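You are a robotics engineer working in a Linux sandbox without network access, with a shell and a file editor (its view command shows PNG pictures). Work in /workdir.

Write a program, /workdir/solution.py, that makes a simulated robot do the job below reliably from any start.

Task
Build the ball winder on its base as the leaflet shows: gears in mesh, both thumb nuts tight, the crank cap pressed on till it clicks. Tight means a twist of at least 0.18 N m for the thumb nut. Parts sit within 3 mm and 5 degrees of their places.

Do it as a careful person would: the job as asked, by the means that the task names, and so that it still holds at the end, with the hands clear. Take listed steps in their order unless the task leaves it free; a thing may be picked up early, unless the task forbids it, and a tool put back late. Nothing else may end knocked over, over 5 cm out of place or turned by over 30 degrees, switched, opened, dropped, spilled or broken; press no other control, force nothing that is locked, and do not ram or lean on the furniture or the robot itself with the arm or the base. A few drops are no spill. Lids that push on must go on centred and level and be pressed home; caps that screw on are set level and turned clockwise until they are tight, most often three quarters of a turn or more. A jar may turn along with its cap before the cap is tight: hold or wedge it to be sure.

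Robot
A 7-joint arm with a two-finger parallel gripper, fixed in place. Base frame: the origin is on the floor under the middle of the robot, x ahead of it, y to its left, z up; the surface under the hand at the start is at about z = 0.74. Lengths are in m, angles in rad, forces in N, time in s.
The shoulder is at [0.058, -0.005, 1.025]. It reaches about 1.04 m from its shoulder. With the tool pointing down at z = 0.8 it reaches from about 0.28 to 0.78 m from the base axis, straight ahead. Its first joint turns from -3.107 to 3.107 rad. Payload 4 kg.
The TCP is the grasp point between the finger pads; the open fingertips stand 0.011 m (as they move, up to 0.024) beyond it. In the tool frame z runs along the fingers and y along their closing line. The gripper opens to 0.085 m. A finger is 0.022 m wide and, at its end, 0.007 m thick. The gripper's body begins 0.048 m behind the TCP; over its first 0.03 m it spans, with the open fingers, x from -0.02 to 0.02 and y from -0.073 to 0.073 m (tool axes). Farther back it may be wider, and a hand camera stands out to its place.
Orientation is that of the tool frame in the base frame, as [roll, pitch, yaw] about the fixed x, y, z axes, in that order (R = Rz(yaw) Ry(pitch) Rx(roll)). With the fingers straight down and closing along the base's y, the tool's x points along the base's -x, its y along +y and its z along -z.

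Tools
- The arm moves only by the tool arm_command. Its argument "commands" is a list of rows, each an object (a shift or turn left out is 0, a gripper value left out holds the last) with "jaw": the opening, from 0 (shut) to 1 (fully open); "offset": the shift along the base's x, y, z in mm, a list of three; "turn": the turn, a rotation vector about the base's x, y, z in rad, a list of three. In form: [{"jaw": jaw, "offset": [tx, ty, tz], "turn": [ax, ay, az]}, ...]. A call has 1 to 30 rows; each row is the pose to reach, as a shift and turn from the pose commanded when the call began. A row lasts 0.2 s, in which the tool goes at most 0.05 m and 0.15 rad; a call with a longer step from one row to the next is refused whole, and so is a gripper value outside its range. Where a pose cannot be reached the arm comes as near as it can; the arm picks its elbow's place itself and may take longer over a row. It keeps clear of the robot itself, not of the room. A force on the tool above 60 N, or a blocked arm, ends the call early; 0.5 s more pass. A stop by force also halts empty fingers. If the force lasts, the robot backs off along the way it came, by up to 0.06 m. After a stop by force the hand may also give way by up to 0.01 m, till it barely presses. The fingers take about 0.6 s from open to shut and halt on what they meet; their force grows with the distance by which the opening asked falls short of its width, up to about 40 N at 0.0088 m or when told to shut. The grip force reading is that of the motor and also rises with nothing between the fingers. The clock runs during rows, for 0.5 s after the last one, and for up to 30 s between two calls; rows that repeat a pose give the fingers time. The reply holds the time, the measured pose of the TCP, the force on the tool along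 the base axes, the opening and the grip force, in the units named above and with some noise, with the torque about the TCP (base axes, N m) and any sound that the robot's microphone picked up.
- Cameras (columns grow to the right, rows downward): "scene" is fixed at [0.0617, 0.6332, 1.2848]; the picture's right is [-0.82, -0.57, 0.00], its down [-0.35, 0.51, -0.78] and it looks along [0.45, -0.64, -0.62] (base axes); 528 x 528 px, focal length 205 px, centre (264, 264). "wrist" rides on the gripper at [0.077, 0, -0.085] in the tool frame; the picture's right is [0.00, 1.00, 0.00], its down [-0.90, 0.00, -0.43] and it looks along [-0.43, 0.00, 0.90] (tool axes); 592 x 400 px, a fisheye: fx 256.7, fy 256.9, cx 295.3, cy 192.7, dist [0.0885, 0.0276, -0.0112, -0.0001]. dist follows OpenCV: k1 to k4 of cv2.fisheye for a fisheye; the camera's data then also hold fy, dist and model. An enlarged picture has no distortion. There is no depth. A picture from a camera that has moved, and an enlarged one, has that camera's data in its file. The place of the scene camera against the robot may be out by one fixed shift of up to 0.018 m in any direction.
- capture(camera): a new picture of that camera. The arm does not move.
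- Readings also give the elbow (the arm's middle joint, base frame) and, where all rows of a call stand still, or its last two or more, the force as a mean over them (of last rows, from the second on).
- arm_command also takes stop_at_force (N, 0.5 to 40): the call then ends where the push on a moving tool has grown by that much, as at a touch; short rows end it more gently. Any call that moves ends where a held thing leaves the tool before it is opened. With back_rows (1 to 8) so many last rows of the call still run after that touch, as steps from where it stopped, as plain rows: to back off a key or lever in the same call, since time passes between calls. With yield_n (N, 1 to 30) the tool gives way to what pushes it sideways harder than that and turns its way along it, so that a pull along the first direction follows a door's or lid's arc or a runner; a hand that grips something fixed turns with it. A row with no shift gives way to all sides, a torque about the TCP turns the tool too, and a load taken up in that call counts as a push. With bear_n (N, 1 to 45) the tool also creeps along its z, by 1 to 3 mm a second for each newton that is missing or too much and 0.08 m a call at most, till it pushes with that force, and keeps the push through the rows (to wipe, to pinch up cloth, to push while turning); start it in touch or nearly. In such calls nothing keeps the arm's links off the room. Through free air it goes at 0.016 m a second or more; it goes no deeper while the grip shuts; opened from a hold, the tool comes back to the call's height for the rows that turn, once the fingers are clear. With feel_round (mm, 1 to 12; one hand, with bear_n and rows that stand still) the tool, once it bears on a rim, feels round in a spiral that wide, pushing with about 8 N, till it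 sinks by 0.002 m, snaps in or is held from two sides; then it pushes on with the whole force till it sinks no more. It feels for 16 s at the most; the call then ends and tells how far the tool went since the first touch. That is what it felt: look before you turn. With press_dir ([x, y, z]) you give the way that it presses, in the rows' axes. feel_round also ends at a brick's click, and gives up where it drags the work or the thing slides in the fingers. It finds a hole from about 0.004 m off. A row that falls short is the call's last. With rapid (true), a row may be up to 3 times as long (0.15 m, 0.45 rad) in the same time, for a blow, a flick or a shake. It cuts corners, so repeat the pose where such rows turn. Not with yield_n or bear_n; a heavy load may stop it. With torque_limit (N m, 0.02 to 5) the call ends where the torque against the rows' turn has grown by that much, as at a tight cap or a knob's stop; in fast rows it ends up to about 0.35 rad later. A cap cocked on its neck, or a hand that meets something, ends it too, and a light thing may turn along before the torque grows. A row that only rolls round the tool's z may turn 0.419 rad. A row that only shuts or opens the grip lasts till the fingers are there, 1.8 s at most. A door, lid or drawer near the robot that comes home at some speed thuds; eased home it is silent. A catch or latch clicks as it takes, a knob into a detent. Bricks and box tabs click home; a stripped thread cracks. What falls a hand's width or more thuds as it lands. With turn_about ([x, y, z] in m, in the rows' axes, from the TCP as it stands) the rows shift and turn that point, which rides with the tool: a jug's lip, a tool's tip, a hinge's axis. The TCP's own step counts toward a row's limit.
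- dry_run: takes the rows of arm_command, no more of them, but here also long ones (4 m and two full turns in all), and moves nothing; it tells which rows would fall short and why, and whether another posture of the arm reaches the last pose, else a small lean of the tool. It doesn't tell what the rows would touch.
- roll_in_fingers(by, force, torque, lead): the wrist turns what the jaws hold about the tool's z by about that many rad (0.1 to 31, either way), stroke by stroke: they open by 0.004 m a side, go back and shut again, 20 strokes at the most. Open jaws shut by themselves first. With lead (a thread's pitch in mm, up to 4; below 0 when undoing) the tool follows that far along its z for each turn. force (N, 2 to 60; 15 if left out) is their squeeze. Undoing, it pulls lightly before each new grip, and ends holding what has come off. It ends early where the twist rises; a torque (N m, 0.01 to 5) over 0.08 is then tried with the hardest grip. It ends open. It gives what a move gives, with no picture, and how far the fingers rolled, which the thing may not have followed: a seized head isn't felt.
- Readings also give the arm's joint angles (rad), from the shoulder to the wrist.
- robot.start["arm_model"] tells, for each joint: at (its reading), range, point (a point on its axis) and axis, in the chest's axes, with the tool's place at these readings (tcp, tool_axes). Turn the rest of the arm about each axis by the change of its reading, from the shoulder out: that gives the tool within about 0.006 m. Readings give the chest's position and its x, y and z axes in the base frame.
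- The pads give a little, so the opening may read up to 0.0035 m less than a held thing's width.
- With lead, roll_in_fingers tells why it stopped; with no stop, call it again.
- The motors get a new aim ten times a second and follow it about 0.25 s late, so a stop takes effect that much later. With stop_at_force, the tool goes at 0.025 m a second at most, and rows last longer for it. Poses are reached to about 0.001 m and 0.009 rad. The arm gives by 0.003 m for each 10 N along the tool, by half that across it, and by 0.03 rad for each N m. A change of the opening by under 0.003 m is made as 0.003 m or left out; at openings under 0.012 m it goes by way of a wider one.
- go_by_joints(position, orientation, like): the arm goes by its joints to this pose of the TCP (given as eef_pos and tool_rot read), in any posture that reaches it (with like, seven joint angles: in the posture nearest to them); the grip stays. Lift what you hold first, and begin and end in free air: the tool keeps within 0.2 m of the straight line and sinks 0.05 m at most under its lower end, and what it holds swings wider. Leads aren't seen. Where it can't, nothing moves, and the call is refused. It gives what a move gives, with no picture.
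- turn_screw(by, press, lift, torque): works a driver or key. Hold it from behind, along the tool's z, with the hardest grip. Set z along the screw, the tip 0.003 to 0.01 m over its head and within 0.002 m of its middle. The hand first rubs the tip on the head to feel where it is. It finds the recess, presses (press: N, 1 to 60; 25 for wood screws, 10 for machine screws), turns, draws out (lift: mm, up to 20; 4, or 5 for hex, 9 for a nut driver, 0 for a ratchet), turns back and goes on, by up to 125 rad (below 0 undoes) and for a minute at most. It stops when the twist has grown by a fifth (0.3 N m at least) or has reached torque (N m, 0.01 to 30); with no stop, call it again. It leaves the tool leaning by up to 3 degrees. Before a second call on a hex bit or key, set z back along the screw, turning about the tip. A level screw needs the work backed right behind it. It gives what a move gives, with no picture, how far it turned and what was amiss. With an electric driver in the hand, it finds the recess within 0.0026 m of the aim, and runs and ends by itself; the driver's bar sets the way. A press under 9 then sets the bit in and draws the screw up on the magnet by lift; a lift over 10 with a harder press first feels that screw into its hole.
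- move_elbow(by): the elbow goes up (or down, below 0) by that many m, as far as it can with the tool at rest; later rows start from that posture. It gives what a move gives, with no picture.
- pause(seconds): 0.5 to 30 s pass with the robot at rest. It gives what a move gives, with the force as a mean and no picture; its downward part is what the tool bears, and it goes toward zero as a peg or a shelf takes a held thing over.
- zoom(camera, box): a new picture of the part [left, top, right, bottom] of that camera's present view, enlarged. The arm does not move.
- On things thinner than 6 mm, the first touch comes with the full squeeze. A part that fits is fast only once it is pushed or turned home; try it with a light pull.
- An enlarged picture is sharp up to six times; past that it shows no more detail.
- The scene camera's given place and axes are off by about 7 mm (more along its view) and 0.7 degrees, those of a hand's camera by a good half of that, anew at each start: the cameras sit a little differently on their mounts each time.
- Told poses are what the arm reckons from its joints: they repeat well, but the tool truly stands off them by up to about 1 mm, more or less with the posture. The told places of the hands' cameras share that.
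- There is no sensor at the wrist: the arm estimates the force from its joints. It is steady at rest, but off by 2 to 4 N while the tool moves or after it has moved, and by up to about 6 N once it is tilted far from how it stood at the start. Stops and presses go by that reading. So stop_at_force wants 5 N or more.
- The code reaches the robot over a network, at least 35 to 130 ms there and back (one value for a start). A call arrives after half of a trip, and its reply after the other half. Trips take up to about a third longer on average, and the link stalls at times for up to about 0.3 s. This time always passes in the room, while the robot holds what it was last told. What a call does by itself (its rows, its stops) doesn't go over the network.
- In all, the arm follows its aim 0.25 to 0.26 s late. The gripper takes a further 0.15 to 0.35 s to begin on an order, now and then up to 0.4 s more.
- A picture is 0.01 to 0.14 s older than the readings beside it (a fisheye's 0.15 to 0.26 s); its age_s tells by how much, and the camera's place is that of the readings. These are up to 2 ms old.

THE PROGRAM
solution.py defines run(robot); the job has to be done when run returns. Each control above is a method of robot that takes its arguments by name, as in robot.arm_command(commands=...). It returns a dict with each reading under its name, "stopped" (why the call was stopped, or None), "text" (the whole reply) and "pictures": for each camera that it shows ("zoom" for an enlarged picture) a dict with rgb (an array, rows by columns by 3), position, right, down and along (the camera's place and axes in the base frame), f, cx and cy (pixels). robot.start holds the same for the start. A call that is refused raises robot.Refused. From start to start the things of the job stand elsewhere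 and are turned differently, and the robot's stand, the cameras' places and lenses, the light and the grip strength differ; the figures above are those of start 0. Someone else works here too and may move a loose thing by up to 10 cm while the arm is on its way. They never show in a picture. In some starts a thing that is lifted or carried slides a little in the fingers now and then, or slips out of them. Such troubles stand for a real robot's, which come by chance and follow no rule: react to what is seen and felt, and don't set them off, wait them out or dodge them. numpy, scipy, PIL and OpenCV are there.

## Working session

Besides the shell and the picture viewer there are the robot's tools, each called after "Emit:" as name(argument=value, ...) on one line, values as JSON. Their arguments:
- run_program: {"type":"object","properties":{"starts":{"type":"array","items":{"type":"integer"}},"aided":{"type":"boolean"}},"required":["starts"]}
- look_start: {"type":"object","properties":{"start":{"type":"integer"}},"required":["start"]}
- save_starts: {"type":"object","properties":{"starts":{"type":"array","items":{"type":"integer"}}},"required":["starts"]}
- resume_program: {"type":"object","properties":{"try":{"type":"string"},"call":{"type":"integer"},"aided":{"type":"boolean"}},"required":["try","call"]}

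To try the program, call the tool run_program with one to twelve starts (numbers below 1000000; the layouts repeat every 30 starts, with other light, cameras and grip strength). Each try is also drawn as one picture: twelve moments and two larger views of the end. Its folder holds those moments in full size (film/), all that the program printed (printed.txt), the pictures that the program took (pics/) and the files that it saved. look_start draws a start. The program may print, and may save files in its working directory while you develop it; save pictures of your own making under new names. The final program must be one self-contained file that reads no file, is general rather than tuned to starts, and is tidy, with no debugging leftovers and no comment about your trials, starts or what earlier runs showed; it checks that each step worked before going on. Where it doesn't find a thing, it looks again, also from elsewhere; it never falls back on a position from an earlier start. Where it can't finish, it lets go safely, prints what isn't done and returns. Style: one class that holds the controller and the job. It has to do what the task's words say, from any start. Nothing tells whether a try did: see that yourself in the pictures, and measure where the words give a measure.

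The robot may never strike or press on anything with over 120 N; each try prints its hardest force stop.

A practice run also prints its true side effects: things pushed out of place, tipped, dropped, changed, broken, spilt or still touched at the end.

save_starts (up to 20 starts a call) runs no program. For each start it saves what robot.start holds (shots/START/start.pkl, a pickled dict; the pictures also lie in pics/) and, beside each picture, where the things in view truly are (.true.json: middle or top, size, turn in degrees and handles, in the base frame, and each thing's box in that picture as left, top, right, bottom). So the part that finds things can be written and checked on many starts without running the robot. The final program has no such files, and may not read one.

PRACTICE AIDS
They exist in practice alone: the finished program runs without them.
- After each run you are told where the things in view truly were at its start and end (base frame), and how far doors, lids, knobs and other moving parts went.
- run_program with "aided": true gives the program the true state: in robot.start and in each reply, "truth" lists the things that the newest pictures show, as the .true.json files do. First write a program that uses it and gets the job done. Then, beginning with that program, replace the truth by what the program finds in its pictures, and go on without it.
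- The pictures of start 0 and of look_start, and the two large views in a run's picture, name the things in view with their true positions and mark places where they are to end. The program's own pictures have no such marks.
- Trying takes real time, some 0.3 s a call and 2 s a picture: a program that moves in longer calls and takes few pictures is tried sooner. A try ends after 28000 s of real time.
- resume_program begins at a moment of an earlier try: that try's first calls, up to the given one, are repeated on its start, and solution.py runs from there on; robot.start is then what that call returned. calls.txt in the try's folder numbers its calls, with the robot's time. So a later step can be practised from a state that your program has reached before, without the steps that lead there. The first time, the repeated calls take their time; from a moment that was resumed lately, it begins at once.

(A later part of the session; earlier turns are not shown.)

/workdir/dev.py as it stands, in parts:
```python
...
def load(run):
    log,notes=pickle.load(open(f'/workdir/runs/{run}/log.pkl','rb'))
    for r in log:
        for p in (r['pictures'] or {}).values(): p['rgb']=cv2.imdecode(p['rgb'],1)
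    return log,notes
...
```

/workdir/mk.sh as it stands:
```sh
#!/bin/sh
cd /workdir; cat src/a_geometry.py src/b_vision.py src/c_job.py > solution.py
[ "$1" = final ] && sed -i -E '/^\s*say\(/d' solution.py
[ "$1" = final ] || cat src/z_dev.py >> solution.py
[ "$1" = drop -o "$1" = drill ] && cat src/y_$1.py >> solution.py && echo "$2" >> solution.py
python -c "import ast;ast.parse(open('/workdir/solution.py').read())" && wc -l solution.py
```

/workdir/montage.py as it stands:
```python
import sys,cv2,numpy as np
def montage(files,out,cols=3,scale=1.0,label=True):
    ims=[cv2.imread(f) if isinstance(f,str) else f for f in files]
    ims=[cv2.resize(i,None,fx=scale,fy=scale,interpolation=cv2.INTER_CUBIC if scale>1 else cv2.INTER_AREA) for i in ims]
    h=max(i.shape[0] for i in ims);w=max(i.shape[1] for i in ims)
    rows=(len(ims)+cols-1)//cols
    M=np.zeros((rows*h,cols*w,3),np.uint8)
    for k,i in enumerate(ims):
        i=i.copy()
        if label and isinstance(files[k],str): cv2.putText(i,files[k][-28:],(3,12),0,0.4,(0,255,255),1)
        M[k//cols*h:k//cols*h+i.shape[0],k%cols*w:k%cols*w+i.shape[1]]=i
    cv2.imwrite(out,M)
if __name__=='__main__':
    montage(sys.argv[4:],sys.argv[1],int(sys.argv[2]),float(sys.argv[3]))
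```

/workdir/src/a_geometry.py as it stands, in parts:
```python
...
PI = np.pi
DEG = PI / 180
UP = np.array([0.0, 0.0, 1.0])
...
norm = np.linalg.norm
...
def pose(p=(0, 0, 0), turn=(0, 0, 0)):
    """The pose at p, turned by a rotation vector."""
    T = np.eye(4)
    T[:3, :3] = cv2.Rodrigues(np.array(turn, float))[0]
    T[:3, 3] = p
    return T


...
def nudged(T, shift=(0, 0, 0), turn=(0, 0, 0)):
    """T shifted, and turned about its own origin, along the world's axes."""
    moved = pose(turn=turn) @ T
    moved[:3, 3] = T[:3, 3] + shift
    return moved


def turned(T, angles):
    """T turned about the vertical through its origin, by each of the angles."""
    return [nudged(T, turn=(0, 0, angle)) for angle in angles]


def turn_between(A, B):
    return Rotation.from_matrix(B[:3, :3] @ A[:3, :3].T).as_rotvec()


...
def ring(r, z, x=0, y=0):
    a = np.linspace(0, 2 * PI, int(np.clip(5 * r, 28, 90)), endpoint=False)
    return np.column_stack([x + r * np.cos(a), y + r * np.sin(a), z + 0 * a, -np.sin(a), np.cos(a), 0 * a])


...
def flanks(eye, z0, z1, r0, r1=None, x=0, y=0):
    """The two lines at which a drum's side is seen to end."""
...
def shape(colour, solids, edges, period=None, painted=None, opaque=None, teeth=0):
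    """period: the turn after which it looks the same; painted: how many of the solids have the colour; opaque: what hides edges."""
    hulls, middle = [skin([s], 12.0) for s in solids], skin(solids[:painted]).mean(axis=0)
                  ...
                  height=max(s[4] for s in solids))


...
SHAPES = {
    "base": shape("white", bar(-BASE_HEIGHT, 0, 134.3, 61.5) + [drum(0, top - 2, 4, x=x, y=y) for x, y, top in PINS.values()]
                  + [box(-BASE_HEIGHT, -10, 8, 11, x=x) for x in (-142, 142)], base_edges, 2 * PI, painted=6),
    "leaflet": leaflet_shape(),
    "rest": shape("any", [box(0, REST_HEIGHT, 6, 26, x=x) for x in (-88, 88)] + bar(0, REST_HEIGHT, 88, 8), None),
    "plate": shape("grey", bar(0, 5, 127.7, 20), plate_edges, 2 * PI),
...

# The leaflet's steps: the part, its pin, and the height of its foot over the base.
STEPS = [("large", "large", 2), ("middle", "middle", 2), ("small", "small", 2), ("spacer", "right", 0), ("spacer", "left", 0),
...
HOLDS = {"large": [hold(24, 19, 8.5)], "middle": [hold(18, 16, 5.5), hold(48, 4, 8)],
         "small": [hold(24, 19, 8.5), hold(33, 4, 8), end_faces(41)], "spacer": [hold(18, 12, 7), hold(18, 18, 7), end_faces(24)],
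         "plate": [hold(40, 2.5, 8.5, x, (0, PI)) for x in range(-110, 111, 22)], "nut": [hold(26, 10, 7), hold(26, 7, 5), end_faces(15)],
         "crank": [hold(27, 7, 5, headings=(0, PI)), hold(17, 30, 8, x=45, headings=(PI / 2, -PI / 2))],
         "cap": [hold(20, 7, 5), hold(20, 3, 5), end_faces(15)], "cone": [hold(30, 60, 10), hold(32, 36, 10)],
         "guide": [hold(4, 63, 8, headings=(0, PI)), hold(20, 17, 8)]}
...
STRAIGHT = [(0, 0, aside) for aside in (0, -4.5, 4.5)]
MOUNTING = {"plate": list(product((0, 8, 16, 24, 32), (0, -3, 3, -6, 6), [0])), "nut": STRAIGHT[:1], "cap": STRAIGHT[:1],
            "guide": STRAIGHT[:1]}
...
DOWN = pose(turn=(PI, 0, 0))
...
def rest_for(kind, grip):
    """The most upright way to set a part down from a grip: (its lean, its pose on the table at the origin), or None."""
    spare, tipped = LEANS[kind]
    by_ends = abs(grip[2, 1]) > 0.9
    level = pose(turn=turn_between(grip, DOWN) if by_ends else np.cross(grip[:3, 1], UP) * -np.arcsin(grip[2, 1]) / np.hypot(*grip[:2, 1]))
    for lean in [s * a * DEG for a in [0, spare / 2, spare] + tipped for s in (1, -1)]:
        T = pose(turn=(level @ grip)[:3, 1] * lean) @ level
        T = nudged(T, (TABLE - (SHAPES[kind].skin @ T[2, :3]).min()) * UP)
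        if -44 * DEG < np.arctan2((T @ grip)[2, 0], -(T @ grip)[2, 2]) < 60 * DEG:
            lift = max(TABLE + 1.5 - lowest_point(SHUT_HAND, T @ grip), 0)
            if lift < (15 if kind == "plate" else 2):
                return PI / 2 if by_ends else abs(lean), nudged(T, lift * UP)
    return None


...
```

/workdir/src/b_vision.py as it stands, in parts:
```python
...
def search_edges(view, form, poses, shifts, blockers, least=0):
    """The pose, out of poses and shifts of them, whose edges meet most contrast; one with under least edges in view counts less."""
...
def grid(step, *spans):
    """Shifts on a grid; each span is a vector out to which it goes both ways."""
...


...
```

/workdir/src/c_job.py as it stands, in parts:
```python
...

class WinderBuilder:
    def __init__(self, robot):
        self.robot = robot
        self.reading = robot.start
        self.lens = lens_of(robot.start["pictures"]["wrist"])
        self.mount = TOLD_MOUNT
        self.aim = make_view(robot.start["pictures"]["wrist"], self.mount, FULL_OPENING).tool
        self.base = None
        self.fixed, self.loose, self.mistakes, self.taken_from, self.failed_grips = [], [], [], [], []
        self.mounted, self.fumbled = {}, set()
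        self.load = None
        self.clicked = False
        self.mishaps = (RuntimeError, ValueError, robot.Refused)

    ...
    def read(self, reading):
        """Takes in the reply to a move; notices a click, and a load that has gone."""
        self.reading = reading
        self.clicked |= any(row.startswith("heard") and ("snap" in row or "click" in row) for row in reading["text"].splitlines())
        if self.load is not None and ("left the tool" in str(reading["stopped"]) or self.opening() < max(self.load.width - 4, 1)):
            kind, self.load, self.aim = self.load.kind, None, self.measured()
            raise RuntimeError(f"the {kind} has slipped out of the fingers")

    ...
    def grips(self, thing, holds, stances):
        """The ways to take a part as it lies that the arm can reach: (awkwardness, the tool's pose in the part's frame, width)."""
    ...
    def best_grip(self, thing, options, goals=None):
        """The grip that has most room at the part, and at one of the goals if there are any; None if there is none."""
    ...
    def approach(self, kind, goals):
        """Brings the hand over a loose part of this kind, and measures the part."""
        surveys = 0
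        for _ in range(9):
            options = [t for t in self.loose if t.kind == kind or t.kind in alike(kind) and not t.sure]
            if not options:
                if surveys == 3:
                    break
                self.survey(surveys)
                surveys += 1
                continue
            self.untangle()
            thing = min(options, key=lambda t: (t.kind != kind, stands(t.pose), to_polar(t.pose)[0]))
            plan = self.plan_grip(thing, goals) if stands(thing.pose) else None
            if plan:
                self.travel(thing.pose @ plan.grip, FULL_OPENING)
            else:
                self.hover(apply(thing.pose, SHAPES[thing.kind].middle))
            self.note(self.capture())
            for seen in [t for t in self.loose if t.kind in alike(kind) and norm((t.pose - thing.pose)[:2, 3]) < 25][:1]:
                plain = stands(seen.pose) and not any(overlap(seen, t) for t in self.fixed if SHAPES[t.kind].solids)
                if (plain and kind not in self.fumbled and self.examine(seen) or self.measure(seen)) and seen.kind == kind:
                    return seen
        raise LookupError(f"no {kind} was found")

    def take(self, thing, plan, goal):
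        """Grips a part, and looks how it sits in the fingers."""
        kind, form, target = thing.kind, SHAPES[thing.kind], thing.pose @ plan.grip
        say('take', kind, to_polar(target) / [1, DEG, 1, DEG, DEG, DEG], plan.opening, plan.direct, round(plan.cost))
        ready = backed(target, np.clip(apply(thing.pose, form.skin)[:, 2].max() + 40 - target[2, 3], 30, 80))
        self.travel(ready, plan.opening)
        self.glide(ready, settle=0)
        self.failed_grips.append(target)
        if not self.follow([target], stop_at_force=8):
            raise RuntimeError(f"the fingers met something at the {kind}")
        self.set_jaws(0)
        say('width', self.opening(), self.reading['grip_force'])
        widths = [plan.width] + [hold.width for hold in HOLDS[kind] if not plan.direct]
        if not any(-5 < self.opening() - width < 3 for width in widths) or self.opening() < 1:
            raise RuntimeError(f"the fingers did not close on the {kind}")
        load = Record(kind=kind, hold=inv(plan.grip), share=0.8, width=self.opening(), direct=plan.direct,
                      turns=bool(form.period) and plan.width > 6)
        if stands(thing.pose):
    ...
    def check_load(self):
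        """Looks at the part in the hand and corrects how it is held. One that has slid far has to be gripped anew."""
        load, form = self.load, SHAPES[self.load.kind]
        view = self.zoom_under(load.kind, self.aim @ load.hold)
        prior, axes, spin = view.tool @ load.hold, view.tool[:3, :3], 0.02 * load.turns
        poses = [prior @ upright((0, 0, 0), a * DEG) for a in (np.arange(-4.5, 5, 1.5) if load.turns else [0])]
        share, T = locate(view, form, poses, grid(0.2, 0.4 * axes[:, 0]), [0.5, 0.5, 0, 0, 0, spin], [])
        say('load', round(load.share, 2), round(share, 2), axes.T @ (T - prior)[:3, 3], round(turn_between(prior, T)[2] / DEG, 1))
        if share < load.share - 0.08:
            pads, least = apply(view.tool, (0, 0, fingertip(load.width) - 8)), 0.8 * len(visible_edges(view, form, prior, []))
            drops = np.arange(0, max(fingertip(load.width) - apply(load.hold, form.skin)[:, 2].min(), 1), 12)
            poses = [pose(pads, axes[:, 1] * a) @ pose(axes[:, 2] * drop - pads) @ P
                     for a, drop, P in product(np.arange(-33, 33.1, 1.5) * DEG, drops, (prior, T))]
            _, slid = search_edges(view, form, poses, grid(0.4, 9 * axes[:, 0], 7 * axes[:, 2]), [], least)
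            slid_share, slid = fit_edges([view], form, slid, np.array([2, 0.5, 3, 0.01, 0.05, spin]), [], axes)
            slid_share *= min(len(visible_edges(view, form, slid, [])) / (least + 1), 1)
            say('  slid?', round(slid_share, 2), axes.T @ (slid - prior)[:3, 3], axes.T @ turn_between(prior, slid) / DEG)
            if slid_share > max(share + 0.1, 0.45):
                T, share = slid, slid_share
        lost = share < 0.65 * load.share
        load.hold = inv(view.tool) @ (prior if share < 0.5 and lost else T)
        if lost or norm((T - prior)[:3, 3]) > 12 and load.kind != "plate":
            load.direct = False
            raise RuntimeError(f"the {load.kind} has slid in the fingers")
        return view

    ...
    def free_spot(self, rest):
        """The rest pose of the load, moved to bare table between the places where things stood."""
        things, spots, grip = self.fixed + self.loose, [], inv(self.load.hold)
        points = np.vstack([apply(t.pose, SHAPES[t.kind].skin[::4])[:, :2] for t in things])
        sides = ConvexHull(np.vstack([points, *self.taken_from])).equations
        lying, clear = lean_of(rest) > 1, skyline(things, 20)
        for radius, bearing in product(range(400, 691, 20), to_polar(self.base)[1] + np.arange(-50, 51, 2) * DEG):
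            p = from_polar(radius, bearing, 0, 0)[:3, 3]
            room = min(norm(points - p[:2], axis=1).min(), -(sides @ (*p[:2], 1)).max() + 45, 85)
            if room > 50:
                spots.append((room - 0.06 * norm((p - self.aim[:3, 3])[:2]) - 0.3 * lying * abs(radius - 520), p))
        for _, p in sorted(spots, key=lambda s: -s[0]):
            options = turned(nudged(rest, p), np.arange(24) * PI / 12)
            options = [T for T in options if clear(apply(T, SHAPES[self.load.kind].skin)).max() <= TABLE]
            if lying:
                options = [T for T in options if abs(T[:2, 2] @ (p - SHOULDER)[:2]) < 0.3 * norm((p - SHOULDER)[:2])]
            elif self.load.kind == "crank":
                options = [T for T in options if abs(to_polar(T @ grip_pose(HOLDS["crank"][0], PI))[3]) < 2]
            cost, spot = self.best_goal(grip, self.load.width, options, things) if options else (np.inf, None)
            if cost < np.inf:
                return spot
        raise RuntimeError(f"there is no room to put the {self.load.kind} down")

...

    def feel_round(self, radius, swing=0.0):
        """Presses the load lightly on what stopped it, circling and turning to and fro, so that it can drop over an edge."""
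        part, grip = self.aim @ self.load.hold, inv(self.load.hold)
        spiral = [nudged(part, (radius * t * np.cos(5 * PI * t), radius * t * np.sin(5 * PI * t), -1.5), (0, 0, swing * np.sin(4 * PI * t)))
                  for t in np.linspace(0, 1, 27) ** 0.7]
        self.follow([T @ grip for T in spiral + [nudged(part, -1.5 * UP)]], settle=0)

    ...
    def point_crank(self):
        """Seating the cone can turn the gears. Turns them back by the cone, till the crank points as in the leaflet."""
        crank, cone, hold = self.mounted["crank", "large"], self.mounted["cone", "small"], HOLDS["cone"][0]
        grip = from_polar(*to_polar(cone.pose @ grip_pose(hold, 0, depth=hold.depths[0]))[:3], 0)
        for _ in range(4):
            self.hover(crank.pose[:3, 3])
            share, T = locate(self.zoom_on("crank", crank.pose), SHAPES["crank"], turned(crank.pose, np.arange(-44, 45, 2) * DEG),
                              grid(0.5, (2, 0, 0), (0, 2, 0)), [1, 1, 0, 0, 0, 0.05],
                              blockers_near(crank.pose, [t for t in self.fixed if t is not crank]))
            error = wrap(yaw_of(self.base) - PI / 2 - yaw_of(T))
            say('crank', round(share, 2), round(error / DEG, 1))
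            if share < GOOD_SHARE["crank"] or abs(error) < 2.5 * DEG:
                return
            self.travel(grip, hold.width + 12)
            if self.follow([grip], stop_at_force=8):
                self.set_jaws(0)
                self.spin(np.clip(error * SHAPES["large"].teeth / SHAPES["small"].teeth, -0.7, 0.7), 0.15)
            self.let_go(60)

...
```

Emit:
resume_program(try="037_start20", call=622, aided=true)

```text
start 20: the program ran to its end; ended at 1500 s after 38 calls; force stops 0; side effects: none; picture: runs/040_start20/film.png
truly, at the start (base frame, m): large gear middle [0.431, 0.134, 0.76], turned -179.0 degrees; middle gear middle [0.568, 0.363, 0.75], turned 115.0 degrees; small gear middle [0.409, 0.254, 0.76], turned 154.0 degrees; bridge plate middle [0.702, 0.369, 0.754], turned -102.0 degrees; spacer middle [0.634, -0.079, 0.752], turned 122.0 degrees; spacer middle [0.506, 0.08, 0.752], turned -74.0 degrees; crank middle [0.349, -0.159, 0.764], turned 89.0 degrees; winding cone middle [0.519, -0.096, 0.784], turned 42.0 degrees; yarn guide middle [0.656, -0.297, 0.791], turned -125.0 degrees; thumb nut middle [0.665, 0.063, 0.747], turned 38.0 degrees; thumb nut middle [0.495, -0.353, 0.747], turned -34.0 degrees; crank cap middle [0.552, -0.244, 0.748], turned 179.0 degrees
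truly, at the end (base frame, m): large gear middle [0.585, 0.055, 0.778], turned 89.0 degrees; middle gear middle [0.585, 0.118, 0.769], turned 158.0 degrees; bridge plate middle [0.585, 0.1, 0.782], turned -90.0 degrees; crank middle [0.563, 0.056, 0.809], turned 179.0 degrees; winding cone middle [0.585, 0.156, 0.83], turned 131.0 degrees; yarn guide middle [0.632, 0.218, 0.807], turned -89.0 degrees; thumb nut middle [0.585, 0.215, 0.792], turned -36.0 degrees; thumb nut middle [0.585, -0.015, 0.792], turned -140.0 degrees; crank cap middle [0.585, 0.055, 0.808], turned -124.0 degrees; leaflet middle [0.875, 0.135, 0.873], turned -92.0 degrees; plate rest middle [0.702, 0.369, 0.746], turned -102.0 degrees
cpu 9 calls 38 time 1499.6
```

```bash
cd /workdir; grep -v ' fit ' runs/040_start20/say.txt | cut -c1-150 | tail -8; python - <<'E'
from dev import *
log,n=load('040_start20')
for r in log:
    if r['name']=='zoom': print(r['n'],[ (t['name'],t['yaw']) for t in r['truth'] if 'crank'==t['name'] or 'large' in t['name']])
E
```

```text
[13] sight 0.79 [ 0.04  0.44 -0.  ]
[13] align [-0.57 -0.07  0.21] [-1.2   0.91  3.03]
[15] lower 0.1 [0.1, 0.2, 4.7] 
[18] sight 0.74 [-0.31  0.22 -0.  ]
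[18] confirm guide 0.79 [ 0.03  0.31 -0.95] -3.4
[20] crank 0.53 19.5
[28] crank 0.58 10.0
[36] crank 0.44 1.8
3 [('large gear', 70.0), ('crank', 160.0)]
8 [('large gear', 70.0), ('crank', 160.0)]
11 [('large gear', 70.0), ('crank', 160.0)]
13 [('large gear', 70.0), ('crank', 160.0)]
18 [('large gear', 70.0), ('crank', 160.0)]
20 [('large gear', 70.0), ('crank', 160.0)]
28 [('large gear', 80.0), ('crank', 170.0)]
36 [('large gear', 89.0), ('crank', 179.0)]
```

```bash
cd /workdir; sed -i 's/if share < GOOD_SHARE\["crank"\] or abs(error) < 2.5 \* DEG:/if share < GOOD_SHARE["crank"] - 0.1 or abs(error) < 2.5 * DEG:/' src/c_job.py; ./mk.sh final; python -m pyflakes solution.py 2>&1 | head; cat > /tmp/lint.py <<'E'
import ast,collections,re
src=open('/workdir/solution.py').read(); t=ast.parse(src)
loads=collections.Counter(n.id for n in ast.walk(t) if isinstance(n,ast.Name) and isinstance(n.ctx,ast.Load))
attrs=collections.Counter(n.attr for n in ast.walk(t) if isinstance(n,ast.Attribute) and isinstance(n.ctx,ast.Load))
for n in t.body:
    if isinstance(n,ast.FunctionDef) and not loads[n.name]: print('unused fn',n.name)
    if isinstance(n,ast.Assign):
        for x in ast.walk(n.targets[0]):
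            if isinstance(x,ast.Name) and not loads[x.id]: print('unused const',x.id)
    if isinstance(n,ast.ClassDef):
        for m in n.body:
            if isinstance(m,ast.FunctionDef) and not attrs[m.name]: print('unused method',m.name)
for f in ast.walk(t):
    if isinstance(f,ast.FunctionDef):
        L={n.id for n in ast.walk(f) if isinstance(n,ast.Name) and isinstance(n.ctx,ast.Load)}
        S={n.id for n in ast.walk(f) if isinstance(n,ast.Name) and isinstance(n.ctx,ast.Store)}|{a.arg for a in f.args.args}
        if S-L-{'_','self'}: print(f.name,S-L-{'_'})
print('max len',max(map(len,src.split('\n'))), sum(len(l)>140 for l in src.split('\n')), 'say' , len(re.findall(r'\bsay\(',src)))
import builtins
defined={n.id for n in ast.walk(t) if isinstance(n,ast.Name) and isinstance(n.ctx,ast.Store)}|{a.arg for f in ast.walk(t) if isinstance(f,(ast.FunctionDef,ast.Lambda)) for a in f.args.args+([f.args.vararg] if f.args.vararg else [])+([f.args.kwarg] if f.args.kwarg else [])}|{f.name for f in ast.walk(t) if isinstance(f,(ast.FunctionDef,ast.ClassDef,ast.ExceptHandler))}|{(a.asname or a.name) for n in ast.walk(t) if isinstance(n,(ast.Import,ast.ImportFrom)) for a in n.names}
print('undefined',set(loads)-defined-set(dir(builtins)))
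E
python /tmp/lint.py
```

```text
1749 solution.py
python3.13: No module named pyflakes
unused method __init__
unused fn run
plate_edges {'eye'}
max len 149 5 say 0
undefined set()
```

```bash
cd /workdir; awk 'length>138{print FILENAME": "FNR": "$0}' src/a_geometry.py src/b_vision.py src/c_job.py | grep -v "say("
```

```text
src/a_geometry.py: 266:     return Record(colour="any", solids=[], opaque=[], edges=lambda eye: edges, skin=np.vstack([sheet, sheet[abs(sheet[:, 0]) > 200] * foot]),
src/a_geometry.py: 280:                   lambda eye: [polygon(square(8.5, 8.5), 0), ring(34, 0), ring(34, 4), ring(15, 84), ring(14, 88), flanks(eye, 5, 78, 17.2, 13.2)]),
src/a_geometry.py: 286:                    lambda eye: [ring(10, 0), ring(10, 18.8), ring(9.4, 31.6), ring(5, 35.6), flanks(eye, 1, 17, 10), flanks(eye, 20, 30, 9.4),
src/a_geometry.py: 435:     level = pose(turn=turn_between(grip, DOWN) if by_ends else np.cross(grip[:3, 1], UP) * -np.arcsin(grip[2, 1]) / np.hypot(*grip[:2, 1]))
src/b_vision.py: 12:                   opening=opening, lens=lens_of(picture), size=rgb.shape[1::-1], edge_maps=None, finger_margin=0.8 if mount is not TOLD_MOUNT else 5)
src/c_job.py: 206:             score, T = search_edges(view, SHAPES["leaflet"], turned(guess, np.arange(-10, 10.1) * DEG), grid(2.5, (90, 0, 0), (0, 70, 0)), [])
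src/c_job.py: 351:                         best = Record(cost=cost, awkwardness=awkwardness, grip=grip, width=width, opening=width + spare, direct=bool(goals))
src/c_job.py: 358:             plan = self.best_grip(thing, self.grips(thing, HOLDS[kind] if plate else HOLDS[kind][:1], MOUNTING.get(kind, STRAIGHT)), goals)
src/c_job.py: 536:         spiral = [nudged(part, (radius * t * np.cos(5 * PI * t), radius * t * np.sin(5 * PI * t), -1.5), (0, 0, swing * np.sin(4 * PI * t)))
src/c_job.py: 590:         """Turns the nut down its stud, stroke by stroke, till it is tight. The torque is noisy, so it has to resist three times running."""
src/c_job.py: 757:             missing = [f"{kind} ({pin})" if pin not in (kind, None) else kind for kind, pin, _ in STEPS if (kind, pin) not in self.mounted]
```

```bash
cd /workdir; python - <<'E'
def sub(p,pairs):
    s=open(p).read()
    for a,b in pairs:
        assert s.count(a)==1,(p,a,s.count(a))
        s=s.replace(a,b)
    open(p,'w').write(s)
sub('src/a_geometry.py',[
('''    return Record(colour="any", solids=[], opaque=[], edges=lambda eye: edges, skin=np.vstack([sheet, sheet[abs(sheet[:, 0]) > 200] * foot]),
                  hulls=[np.vstack([cell, cell * foot]) for cell in cells], radius=290)''',
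'''    return Record(colour="any", solids=[], opaque=[], edges=lambda eye: edges, radius=290,
                  skin=np.vstack([sheet, sheet[abs(sheet[:, 0]) > 200] * foot]), hulls=[np.vstack([cell, cell * foot]) for cell in cells])'''),
('''ring(15, 84), ring(14, 88), flanks(eye, 5, 78, 17.2, 13.2)]),''','''ring(15, 84), ring(14, 88),
                               flanks(eye, 5, 78, 17.2, 13.2)]),'''),
('''flanks(eye, 1, 17, 10), flanks(eye, 20, 30, 9.4),
                                flanks(eye, 38, 80, 1.55), hoop''','''flanks(eye, 1, 17, 10),
                                flanks(eye, 20, 30, 9.4), flanks(eye, 38, 80, 1.55), hoop'''),
('''    by_ends = abs(grip[2, 1]) > 0.9
    level = pose(turn=turn_between(grip, DOWN) if by_ends else np.cross(grip[:3, 1], UP) * -np.arcsin(grip[2, 1]) / np.hypot(*grip[:2, 1]))
''','''    closing = grip[:3, 1]
    by_ends = abs(closing[2]) > 0.9
    level = pose(turn=turn_between(grip, DOWN) if by_ends else np.cross(UP, closing) * np.arcsin(closing[2]) / norm(closing[:2]))
'''),
])
sub('src/b_vision.py',[
('''size=rgb.shape[1::-1], edge_maps=None, finger_margin=''','''size=rgb.shape[1::-1], edge_maps=None,
                  finger_margin='''),
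])
sub('src/c_job.py',[
('''            score, T = search_edges(view, SHAPES["leaflet"], turned(guess, np.arange(-10, 10.1) * DEG), grid(2.5, (90, 0, 0), (0, 70, 0)), [])
''','''            poses = turned(guess, np.arange(-10, 10.1) * DEG)
            score, T = search_edges(view, SHAPES["leaflet"], poses, grid(2.5, (90, 0, 0), (0, 70, 0)), [])
'''),
('''width=width, opening=width + spare, direct=bool(goals))''','''width=width, opening=width + spare,
                                      direct=bool(goals))'''),
('''            plan = self.best_grip(thing, self.grips(thing, HOLDS[kind] if plate else HOLDS[kind][:1], MOUNTING.get(kind, STRAIGHT)), goals)
''','''            options = self.grips(thing, HOLDS[kind] if plate else HOLDS[kind][:1], MOUNTING.get(kind, STRAIGHT))
            plan = self.best_grip(thing, options, goals)
'''),
('''    def feel_round(self, radius, swing=0.0):''','''    def feel_round(self, radius, sway=0.0):'''),
('''        spiral = [nudged(part, (radius * t * np.cos(5 * PI * t), radius * t * np.sin(5 * PI * t), -1.5), (0, 0, swing * np.sin(4 * PI * t)))
                  for t in np.linspace(0, 1, 27) ** 0.7]''','''        spiral = [nudged(part, (radius * t * np.cos(5 * PI * t), radius * t * np.sin(5 * PI * t), -1.5), sway * np.sin(4 * PI * t) * UP)
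                  for t in np.linspace(0, 1, 27) ** 0.7]'''),
('''        """Turns the nut down its stud, stroke by stroke, till it is tight. The torque is noisy, so it has to resist three times running."""''',
'''        """Turns the nut down its stud till it is tight. The torque reading is noisy, so the nut has to resist three times running."""'''),
('''            missing = [f"{kind} ({pin})" if pin not in (kind, None) else kind for kind, pin, _ in STEPS if (kind, pin) not in self.mounted]
            print(f"Stopped: {reason}. Not mounted: {', '.join(missing)}.")''',
'''            missing = [NAMES[kind] + {"left": " (left)", "right": " (right)"}.get(pin, "")
                       for kind, pin, _ in STEPS if (kind, pin) not in self.mounted]
            print(f"Stopped: {reason}. Not mounted: {', '.join(missing) or 'nothing'}.")'''),
('''class WinderBuilder:
    def __init__(self, robot):''','''class WinderBuilder:
    """Drives the arm, keeps a map of the table, and works through the leaflet's steps."""

    def __init__(self, robot):'''),
('''        self.fixed, self.loose, self.mistakes, self.taken_from, self.failed_grips = [], [], [], [], []
        self.mounted, self.fumbled = {}, set()
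        self.load = None
''','''        self.fixed = []         # things that stay where they are
        self.loose = []         # parts still to be mounted
        self.mounted = {}       # parts in their places, by kind and pin
        self.mistakes = []      # places where something was wrongly taken for a part
        self.taken_from = []    # places where parts stood, so the table is under them
        self.failed_grips = []  # poses in which the fingers did not get the part
        self.fumbled = set()    # kinds that may lie anyhow after a mishap
        self.load = None        # the part in the fingers
'''),
('''(RuntimeError, ValueError, robot.Refused)''','''(RuntimeError, ValueError, cv2.error, robot.Refused)'''),
])
sub('src/a_geometry.py',[
('''# The leaflet's steps: the part''','''NAMES = {"large": "large gear", "middle": "middle gear", "small": "small gear", "spacer": "spacer", "plate": "bridge plate",
         "nut": "thumb nut", "crank": "crank", "cap": "crank cap", "cone": "winding cone", "guide": "yarn guide"}

# The leaflet's steps: the part'''),
])
import re
s=open('src/c_job.py').read()
s=s.replace('the {kind} ','the {NAMES[kind]} ').replace('the {kind}"','the {NAMES[kind]}"').replace('no {kind} ','no {NAMES[kind]} ').replace('the {load.kind} ','the {NAMES[load.kind]} ').replace('the {self.load.kind} ','the {NAMES[self.load.kind]} ')
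open('src/c_job.py','w').write(s)
E
grep -n 'raise ' src/c_job.py | cut -c1-140; ./mk.sh final; python /tmp/lint.py; python - <<'E'
import numpy as np
a=np.random.rand(3); UP=np.array([0,0,1.]); print(np.cross(a,UP)*-0.3, np.cross(UP,a)*0.3)
E
```

```text
34:            raise RuntimeError(f"the {NAMES[kind]} has slipped out of the fingers")
69:            raise RuntimeError(f"the arm stopped on its way: {self.reading['stopped']}")
206:        raise LookupError("the base was not found")
400:        raise LookupError(f"no {NAMES[kind]} was found")
411:            raise RuntimeError(f"the fingers met something at the {NAMES[kind]}")
416:            raise RuntimeError(f"the fingers did not close on the {NAMES[kind]}")
427:                raise RuntimeError(f"the {NAMES[kind]} is not between the fingers")
435:            raise RuntimeError(f"the {NAMES[kind]} is caught on something")
460:            raise RuntimeError(f"the {NAMES[load.kind]} has slid in the fingers")
527:        raise RuntimeError(f"there is no room to put the {NAMES[self.load.kind]} down")
578:        raise RuntimeError(f"the {NAMES[kind]} does not go home")
605:            raise RuntimeError("there is no room to turn the nut")
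627:        raise RuntimeError("the nut does not get tight")
638:        raise RuntimeError("the cap does not click")
650:            raise RuntimeError(f"the {NAMES[kind]} does not seem to sit in its place")
666:                raise RuntimeError(f"there is no room to grip the {NAMES[kind]}")
672:            raise RuntimeError(f"the {NAMES[kind]} could not be set up for mounting")
745:        raise LookupError("no way was found to go on")
1766 solution.py
unused method __init__
unused fn run
plate_edges {'eye'}
max len 138 0 say 0
undefined set()
[-0.21537086  0.11843818 -0.        ] [-0.21537086  0.11843818  0.        ]
```

Emit:
run_program(starts=[40,41,42,43,44,45,46,47,48,49,50,51])

```text
start 40: the program ran to its end; ended at 1170 s after 514 calls; force stops 0; side effects: none; picture: runs/041_start40/film.png
truly, at the start (base frame, m): large gear middle [0.564, 0.264, 0.76], turned -173.0 degrees; middle gear middle [0.516, 0.049, 0.75], turned -18.0 degrees; small gear middle [0.653, 0.34, 0.76], turned 45.0 degrees; bridge plate middle [0.745, 0.135, 0.754], turned -93.0 degrees; spacer middle [0.831, -0.397, 0.752], turned 2.0 degrees; spacer middle [0.414, -0.298, 0.752], turned -127.0 degrees; crank middle [0.664, -0.346, 0.764], turned -82.0 degrees; winding cone middle [0.64, -0.527, 0.784], turned -168.0 degrees; yarn guide middle [0.54, -0.28, 0.791], turned -127.0 degrees; thumb nut middle [0.516, -0.456, 0.747], turned 8.0 degrees; thumb nut middle [0.751, -0.328, 0.747], turned 104.0 degrees; crank cap middle [0.726, -0.238, 0.748], turned 90.0 degrees
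truly, at the end (base frame, m): large gear middle [0.635, -0.095, 0.779], turned -179.0 degrees; middle gear middle [0.635, -0.032, 0.768], turned -78.0 degrees; bridge plate middle [0.636, -0.05, 0.782], turned -90.0 degrees; crank middle [0.614, -0.096, 0.809], turned -179.0 degrees; winding cone middle [0.635, 0.006, 0.83], turned -161.0 degrees; yarn guide middle [0.682, 0.068, 0.807], turned -90.0 degrees; thumb nut middle [0.635, -0.165, 0.792], turned 6.0 degrees; thumb nut middle [0.635, 0.065, 0.792], turned 114.0 degrees; crank cap middle [0.635, -0.095, 0.808], turned 110.0 degrees; plate rest middle [0.746, 0.135, 0.746], turned -93.0 degrees; leaflet middle [0.921, 0.011, 0.873], turned -92.0 degrees
Mishap: the thumb nut has slipped out of the fingers
The ball winder is built.

start 41: the program ran to its end; ended at 966 s after 454 calls; force stops 0; side effects: none; picture: runs/041_start41/film.png
truly, at the start (base frame, m): large gear middle [0.455, 0.377, 0.76], turned 32.0 degrees; middle gear middle [0.607, 0.431, 0.75], turned -6.0 degrees; small gear middle [0.559, 0.259, 0.76], turned 66.0 degrees; bridge plate middle [0.725, 0.303, 0.754], turned -94.0 degrees; spacer middle [0.509, 0.017, 0.752], turned -122.0 degrees; spacer middle [0.7, -0.203, 0.752], turned 51.0 degrees; crank middle [0.353, -0.068, 0.764], turned 71.0 degrees; winding cone middle [0.68, -0.12, 0.784], turned 89.0 degrees; yarn guide middle [0.503, -0.177, 0.791], turned -66.0 degrees; thumb nut middle [0.842, -0.222, 0.747], turned -116.0 degrees
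truly, at the end (base frame, m): large gear middle [0.585, 0.005, 0.779], turned 0.0 degrees; middle gear middle [0.585, 0.068, 0.768], turned 40.0 degrees; bridge plate middle [0.585, 0.05, 0.782], turned -90.0 degrees; crank middle [0.564, 0.005, 0.809], turned 180.0 degrees; winding cone middle [0.586, 0.106, 0.83], turned 118.0 degrees; yarn guide middle [0.632, 0.168, 0.807], turned -90.0 degrees; thumb nut middle [0.585, 0.165, 0.792], turned -123.0 degrees; thumb nut middle [0.585, -0.065, 0.792], turned -107.0 degrees; crank cap middle [0.585, 0.005, 0.808], turned -60.0 degrees; leaflet middle [0.878, 0.099, 0.873], turned -90.0 degrees; plate rest middle [0.725, 0.303, 0.746], turned -94.0 degrees
Mishap: the fingers did not close on the crank
The ball winder is built.

start 42: the program ran to its end; ended at 1008 s after 466 calls; force stops 0; side effects: none; picture: runs/041_start42/film.png
truly, at the start (base frame, m): large gear middle [0.472, -0.071, 0.76], turned 65.0 degrees; middle gear middle [0.346, 0.099, 0.75], turned 20.0 degrees; small gear middle [0.579, 0.203, 0.76], turned 47.0 degrees; bridge plate middle [0.69, 0.187, 0.754], turned -88.0 degrees; spacer middle [0.836, -0.442, 0.752], turned -155.0 degrees; spacer middle [0.646, -0.411, 0.752], turned -3.0 degrees; crank middle [0.499, -0.411, 0.764], turned -159.0 degrees; winding cone middle [0.684, -0.015, 0.784], turned 88.0 degrees; yarn guide middle [0.686, -0.467, 0.791], turned -84.0 degrees; thumb nut middle [0.54, -0.528, 0.747], turned 172.0 degrees; thumb nut middle [0.643, -0.541, 0.747], turned -168.0 degrees; crank cap middle [0.746, -0.174, 0.748], turned 122.0 degrees
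truly, at the end (base frame, m): large gear middle [0.585, -0.145, 0.779], turned 87.0 degrees; middle gear middle [0.585, -0.082, 0.768], turned -71.0 degrees; bridge plate middle [0.585, -0.101, 0.782], turned -90.0 degrees; crank middle [0.564, -0.144, 0.809], turned 177.0 degrees; winding cone middle [0.585, -0.044, 0.83], turned 110.0 degrees; yarn guide middle [0.632, 0.018, 0.807], turned -90.0 degrees; thumb nut middle [0.585, -0.215, 0.792], turned -176.0 degrees; thumb nut middle [0.585, 0.015, 0.792], turned -147.0 degrees; crank cap middle [0.585, -0.145, 0.808], turned -88.0 degrees; leaflet middle [0.879, -0.11, 0.873], turned -90.0 degrees; plate rest middle [0.69, 0.187, 0.746], turned -88.0 degrees
Mishap: the fingers did not close on the small gear
The ball winder is built.

start 43: the program ran to its end; ended at 1018 s after 456 calls; force stops 0; side effects: none; picture: runs/041_start43/film.png
truly, at the start (base frame, m): large gear middle [0.49, 0.46, 0.76], turned 39.0 degrees; middle gear middle [0.374, 0.279, 0.75], turned -135.0 degrees; small gear middle [0.623, 0.623, 0.76], turned -12.0 degrees; bridge plate middle [0.733, 0.453, 0.754], turned -101.0 degrees; spacer middle [0.557, -0.184, 0.752], turned -126.0 degrees; spacer middle [0.456, -0.095, 0.752], turned -85.0 degrees; crank middle [0.546, -0.277, 0.764], turned -48.0 degrees; winding cone middle [0.723, -0.237, 0.784], turned 141.0 degrees; yarn guide middle [0.64, -0.242, 0.791], turned -54.0 degrees; thumb nut middle [0.529, 0.041, 0.747], turned 91.0 degrees; thumb nut middle [0.589, -0.074, 0.747], turned -64.0 degrees; crank cap middle [0.575, 0.001, 0.748], turned 29.0 degrees
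truly, at the end (base frame, m): large gear middle [0.635, 0.105, 0.779], turned 2.0 degrees; middle gear middle [0.635, 0.168, 0.769], turned -86.0 degrees; bridge plate middle [0.636, 0.15, 0.782], turned -90.0 degrees; crank middle [0.614, 0.105, 0.809], turned -178.0 degrees; winding cone middle [0.635, 0.206, 0.83], turned -136.0 degrees; yarn guide middle [0.682, 0.268, 0.807], turned -90.0 degrees; thumb nut middle [0.635, 0.035, 0.792], turned 57.0 degrees; thumb nut middle [0.635, 0.265, 0.792], turned -48.0 degrees; crank cap middle [0.635, 0.105, 0.808], turned -47.0 degrees; leaflet middle [0.934, 0.15, 0.873], turned -90.0 degrees; plate rest middle [0.734, 0.453, 0.746], turned -101.0 degrees
Mishap: the fingers did not close on the spacer
The ball winder is built.

start 44: the program ran to its end; ended at 954 s after 428 calls; force stops 0; side effects: none; picture: runs/041_start44/film.png
truly, at the start (base frame, m): large gear middle [0.431, 0.128, 0.76], turned -35.0 degrees; middle gear middle [0.628, 0.416, 0.75], turned -174.0 degrees; small gear middle [0.75, 0.032, 0.76], turned 82.0 degrees; bridge plate middle [0.743, 0.249, 0.754], turned -75.0 degrees; spacer middle [0.84, -0.262, 0.752], turned 74.0 degrees; spacer middle [0.589, -0.307, 0.752], turned 160.0 degrees; crank middle [0.718, -0.366, 0.764], turned -19.0 degrees; winding cone middle [0.529, -0.15, 0.784], turned -112.0 degrees; yarn guide middle [0.658, -0.233, 0.791], turned -127.0 degrees; thumb nut middle [0.557, 0.095, 0.747], turned -48.0 degrees; thumb nut middle [0.345, -0.178, 0.747], turned 90.0 degrees; crank cap middle [0.497, -0.222, 0.748], turned 175.0 degrees
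truly, at the end (base frame, m): large gear middle [0.635, -0.045, 0.779], turned -92.0 degrees; middle gear middle [0.635, 0.018, 0.768], turned -113.0 degrees; bridge plate middle [0.636, 0.001, 0.782], turned -90.0 degrees; crank middle [0.614, -0.044, 0.809], turned 178.0 degrees; winding cone middle [0.636, 0.056, 0.83], turned -98.0 degrees; yarn guide middle [0.682, 0.119, 0.807], turned -90.0 degrees; thumb nut middle [0.635, 0.115, 0.792], turned -79.0 degrees; thumb nut middle [0.635, -0.115, 0.792], turned 87.0 degrees; crank cap middle [0.635, -0.045, 0.808], turned -110.0 degrees; leaflet middle [0.934, 0.0, 0.873], turned -90.0 degrees; plate rest middle [0.744, 0.25, 0.746], turned -75.0 degrees
Mishap: the fingers did not close on the thumb nut
The ball winder is built.

start 45: the program ran to its end; ended at 964 s after 423 calls; force stops 0; side effects: none; picture: runs/041_start45/film.png
truly, at the start (base frame, m): large gear middle [0.419, 0.204, 0.76], turned 28.0 degrees; middle gear middle [0.522, 0.355, 0.75], turned 90.0 degrees; small gear middle [0.54, 0.252, 0.76], turned -63.0 degrees; bridge plate middle [0.699, 0.282, 0.754], turned -89.0 degrees; spacer middle [0.437, -0.145, 0.752], turned 148.0 degrees; spacer middle [0.694, -0.379, 0.752], turned -105.0 degrees; crank middle [0.716, -0.126, 0.764], turned -92.0 degrees; winding cone middle [0.465, -0.068, 0.784], turned -82.0 degrees; yarn guide middle [0.652, -0.365, 0.791], turned -106.0 degrees; thumb nut middle [0.678, -0.016, 0.747], turned -27.0 degrees; thumb nut middle [0.803, -0.264, 0.747], turned 110.0 degrees; crank cap middle [0.708, -0.209, 0.748], turned -44.0 degrees
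truly, at the end (base frame, m): large gear middle [0.585, -0.045, 0.779], turned 0.0 degrees; middle gear middle [0.585, 0.018, 0.768], turned 143.0 degrees; bridge plate middle [0.586, 0.001, 0.782], turned -90.0 degrees; crank middle [0.564, -0.044, 0.809], turned -180.0 degrees; winding cone middle [0.585, 0.056, 0.83], turned -1.0 degrees; yarn guide middle [0.632, 0.118, 0.807], turned -90.0 degrees; thumb nut middle [0.585, -0.115, 0.792], turned -60.0 degrees; thumb nut middle [0.585, 0.115, 0.792], turned 90.0 degrees; crank cap middle [0.585, -0.045, 0.808], turned -28.0 degrees; leaflet middle [0.884, 0.0, 0.873], turned -90.0 degrees; plate rest middle [0.699, 0.282, 0.746], turned -89.0 degrees
The ball winder is built.

start 46: the program ran to its end; ended at 1045 s after 470 calls; force stops 0; side effects: none; picture: runs/041_start46/film.png
truly, at the start (base frame, m): large gear middle [0.5, 0.489, 0.76], turned -68.0 degrees; middle gear middle [0.596, 0.371, 0.75], turned -62.0 degrees; small gear middle [0.36, 0.161, 0.76], turned 58.0 degrees; bridge plate middle [0.71, 0.39, 0.754], turned -90.0 degrees; spacer middle [0.633, -0.277, 0.752], turned -133.0 degrees; spacer middle [0.686, 0.132, 0.752], turned 44.0 degrees; crank middle [0.391, -0.089, 0.764], turned 6.0 degrees; winding cone middle [0.448, 0.097, 0.784], turned 5.0 degrees; yarn guide middle [0.474, -0.181, 0.791], turned -67.0 degrees; thumb nut middle [0.521, -0.021, 0.747], turned -166.0 degrees; thumb nut middle [0.648, -0.026, 0.747], turned -164.0 degrees; crank cap middle [0.71, -0.017, 0.748], turned 15.0 degrees
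truly, at the end (base frame, m): large gear middle [0.585, 0.105, 0.779], turned -89.0 degrees; middle gear middle [0.585, 0.168, 0.769], turned -25.0 degrees; bridge plate middle [0.585, 0.15, 0.782], turned -90.0 degrees; crank middle [0.563, 0.105, 0.809], turned -179.0 degrees; winding cone middle [0.585, 0.206, 0.83], turned 46.0 degrees; yarn guide middle [0.632, 0.268, 0.807], turned -90.0 degrees; thumb nut middle [0.585, 0.035, 0.792], turned 138.0 degrees; thumb nut middle [0.585, 0.265, 0.792], turned -146.0 degrees; crank cap middle [0.585, 0.105, 0.808], turned 66.0 degrees; leaflet middle [0.857, 0.14, 0.873], turned -88.0 degrees; plate rest middle [0.71, 0.39, 0.746], turned -90.0 degrees
Mishap: the fingers did not close on the crank cap
The ball winder is built.

start 47: the program ran to its end; ended at 971 s after 446 calls; force stops 0; side effects: none; picture: runs/041_start47/film.png
truly, at the start (base frame, m): large gear middle [0.434, 0.192, 0.76], turned 29.0 degrees; middle gear middle [0.506, 0.501, 0.75], turned -113.0 degrees; small gear middle [0.529, 0.366, 0.76], turned -135.0 degrees; bridge plate middle [0.69, 0.483, 0.754], turned -94.0 degrees; spacer middle [0.672, 0.14, 0.752], turned -170.0 degrees; spacer middle [0.466, -0.026, 0.752], turned 162.0 degrees; crank middle [0.342, 0.06, 0.764], turned -106.0 degrees; winding cone middle [0.688, -0.001, 0.784], turned 45.0 degrees; yarn guide middle [0.449, -0.162, 0.791], turned -53.0 degrees; thumb nut middle [0.733, -0.117, 0.747], turned 108.0 degrees; thumb nut middle [0.419, 0.101, 0.747], turned -118.0 degrees; crank cap middle [0.487, -0.221, 0.748], turned 155.0 degrees
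truly, at the end (base frame, m): large gear middle [0.585, 0.155, 0.779], turned 3.0 degrees; middle gear middle [0.585, 0.218, 0.768], turned -67.0 degrees; bridge plate middle [0.586, 0.201, 0.782], turned -90.0 degrees; crank middle [0.563, 0.154, 0.809], turned -177.0 degrees; winding cone middle [0.585, 0.256, 0.83], turned 75.0 degrees; yarn guide middle [0.632, 0.318, 0.807], turned -90.0 degrees; thumb nut middle [0.585, 0.315, 0.792], turned 118.0 degrees; thumb nut middle [0.585, 0.085, 0.792], turned 165.0 degrees; crank cap middle [0.585, 0.155, 0.808], turned -175.0 degrees; leaflet middle [0.861, 0.22, 0.873], turned -89.0 degrees; plate rest middle [0.691, 0.483, 0.746], turned -94.0 degrees
Mishap: the large gear has slipped out of the fingers
Mishap: the large gear has slid in the fingers
The ball winder is built.

start 48: the program ran to its end; ended at 1029 s after 468 calls; force stops 0; side effects: none; picture: runs/041_start48/film.png
truly, at the start (base frame, m): large gear middle [0.409, 0.199, 0.76], turned 3.0 degrees; middle gear middle [0.538, 0.324, 0.75], turned 113.0 degrees; small gear middle [0.598, 0.517, 0.76], turned -100.0 degrees; bridge plate middle [0.653, 0.301, 0.754], turned -67.0 degrees; spacer middle [0.465, -0.099, 0.752], turned 175.0 degrees; spacer middle [0.407, 0.05, 0.752], turned -141.0 degrees; crank middle [0.671, 0.059, 0.764], turned -100.0 degrees; winding cone middle [0.679, -0.103, 0.784], turned -40.0 degrees; yarn guide middle [0.662, -0.243, 0.791], turned -89.0 degrees; thumb nut middle [0.475, 0.003, 0.747], turned -17.0 degrees; thumb nut middle [0.517, -0.244, 0.747], turned -13.0 degrees; crank cap middle [0.636, -0.187, 0.748], turned 174.0 degrees
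truly, at the end (base frame, m): large gear middle [0.585, 0.055, 0.778], turned 0.0 degrees; middle gear middle [0.585, 0.118, 0.769], turned 156.0 degrees; bridge plate middle [0.586, 0.1, 0.782], turned -90.0 degrees; crank middle [0.563, 0.055, 0.809], turned -180.0 degrees; winding cone middle [0.585, 0.156, 0.83], turned 42.0 degrees; yarn guide middle [0.632, 0.219, 0.807], turned -90.0 degrees; thumb nut middle [0.585, -0.015, 0.792], turned -41.0 degrees; thumb nut middle [0.585, 0.215, 0.792], turned 5.0 degrees; crank cap middle [0.585, 0.055, 0.808], turned -142.0 degrees; leaflet middle [0.871, 0.104, 0.873], turned -91.0 degrees; plate rest middle [0.653, 0.301, 0.746], turned -67.0 degrees
The ball winder is built.

start 49: the program ran to its end; ended at 982 s after 440 calls; force stops 0; side effects: none; picture: runs/041_start49/film.png
truly, at the start (base frame, m): large gear middle [0.515, 0.023, 0.76], turned -83.0 degrees; middle gear middle [0.536, 0.281, 0.75], turned 100.0 degrees; small gear middle [0.498, 0.178, 0.76], turned 83.0 degrees; bridge plate middle [0.697, 0.189, 0.754], turned -62.0 degrees; spacer middle [0.785, -0.064, 0.752], turned 53.0 degrees; spacer middle [0.568, -0.491, 0.752], turned 110.0 degrees; crank middle [0.735, -0.179, 0.764], turned 178.0 degrees; winding cone middle [0.495, -0.214, 0.784], turned -56.0 degrees; yarn guide middle [0.743, -0.292, 0.791], turned -85.0 degrees; thumb nut middle [0.618, -0.366, 0.747], turned 156.0 degrees; thumb nut middle [0.51, -0.121, 0.747], turned -147.0 degrees
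truly, at the end (base frame, m): large gear middle [0.635, -0.095, 0.779], turned -90.0 degrees; middle gear middle [0.635, -0.032, 0.768], turned 139.0 degrees; bridge plate middle [0.636, -0.05, 0.782], turned -90.0 degrees; crank middle [0.614, -0.095, 0.809], turned 180.0 degrees; winding cone middle [0.635, 0.006, 0.83], turned -26.0 degrees; yarn guide middle [0.682, 0.068, 0.807], turned -90.0 degrees; thumb nut middle [0.635, 0.065, 0.792], turned 177.0 degrees; thumb nut middle [0.635, -0.165, 0.792], turned 178.0 degrees; crank cap middle [0.635, -0.095, 0.808], turned -94.0 degrees; leaflet middle [0.924, -0.04, 0.873], turned -91.0 degrees; plate rest middle [0.697, 0.189, 0.746], turned -62.0 degrees
Mishap: the fingers did not close on the large gear
The ball winder is built.

start 50: the program ran to its end; ended at 869 s after 401 calls; force stops 0; side effects: none; picture: runs/041_start50/film.png
truly, at the start (base frame, m): large gear middle [0.431, 0.134, 0.76], turned -179.0 degrees; middle gear middle [0.568, 0.363, 0.75], turned 115.0 degrees; small gear middle [0.409, 0.254, 0.76], turned 154.0 degrees; bridge plate middle [0.702, 0.369, 0.754], turned -102.0 degrees; spacer middle [0.634, -0.079, 0.752], turned 122.0 degrees; spacer middle [0.506, 0.08, 0.752], turned -74.0 degrees; crank middle [0.349, -0.159, 0.764], turned 89.0 degrees; winding cone middle [0.519, -0.096, 0.784], turned 42.0 degrees; yarn guide middle [0.656, -0.297, 0.791], turned -125.0 degrees; thumb nut middle [0.665, 0.063, 0.747], turned 38.0 degrees; thumb nut middle [0.495, -0.353, 0.747], turned -34.0 degrees; crank cap middle [0.552, -0.244, 0.748], turned 179.0 degrees
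truly, at the end (base frame, m): large gear middle [0.585, 0.055, 0.779], turned 180.0 degrees; middle gear middle [0.585, 0.118, 0.768], turned 161.0 degrees; bridge plate middle [0.586, 0.1, 0.782], turned -90.0 degrees; crank middle [0.564, 0.055, 0.809], turned 180.0 degrees; winding cone middle [0.585, 0.155, 0.83], turned 116.0 degrees; yarn guide middle [0.632, 0.218, 0.807], turned -90.0 degrees; thumb nut middle [0.585, 0.215, 0.792], turned 49.0 degrees; thumb nut middle [0.585, -0.015, 0.792], turned -11.0 degrees; crank cap middle [0.585, 0.055, 0.808], turned -136.0 degrees; leaflet middle [0.875, 0.135, 0.873], turned -92.0 degrees; plate rest middle [0.702, 0.369, 0.746], turned -102.0 degrees
Mishap: the large gear has slipped out of the fingers
The ball winder is built.

start 51: the program ran to its end; ended at 949 s after 436 calls; force stops 0; side effects: none; picture: runs/041_start51/film.png
truly, at the start (base frame, m): large gear middle [0.553, 0.474, 0.76], turned -107.0 degrees; middle gear middle [0.417, 0.529, 0.75], turned 52.0 degrees; small gear middle [0.488, 0.342, 0.76], turned -42.0 degrees; bridge plate middle [0.708, 0.368, 0.754], turned -87.0 degrees; spacer middle [0.442, 0.276, 0.752], turned 91.0 degrees; spacer middle [0.51, 0.092, 0.752], turned 45.0 degrees; crank middle [0.665, -0.008, 0.764], turned 40.0 degrees; winding cone middle [0.609, -0.263, 0.784], turned -37.0 degrees; yarn guide middle [0.704, -0.153, 0.791], turned -87.0 degrees; thumb nut middle [0.423, 0.112, 0.747], turned -20.0 degrees; thumb nut middle [0.314, 0.137, 0.747], turned 171.0 degrees; crank cap middle [0.437, 0.175, 0.748], turned -61.0 degrees
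truly, at the end (base frame, m): large gear middle [0.585, 0.155, 0.779], turned 178.0 degrees; middle gear middle [0.585, 0.218, 0.768], turned 66.0 degrees; bridge plate middle [0.585, 0.2, 0.782], turned -90.0 degrees; crank middle [0.564, 0.156, 0.809], turned 178.0 degrees; winding cone middle [0.585, 0.255, 0.83], turned 23.0 degrees; yarn guide middle [0.632, 0.318, 0.807], turned -89.0 degrees; thumb nut middle [0.585, 0.315, 0.792], turned -35.0 degrees; thumb nut middle [0.585, 0.085, 0.792], turned 130.0 degrees; crank cap middle [0.585, 0.155, 0.808], turned -90.0 degrees; leaflet middle [0.866, 0.196, 0.873], turned -90.0 degrees; plate rest middle [0.708, 0.368, 0.746], turned -87.0 degrees
Mishap: the large gear has slipped out of the fingers
Mishap: the yarn guide has slipped out of the fingers
The ball winder is built.
```

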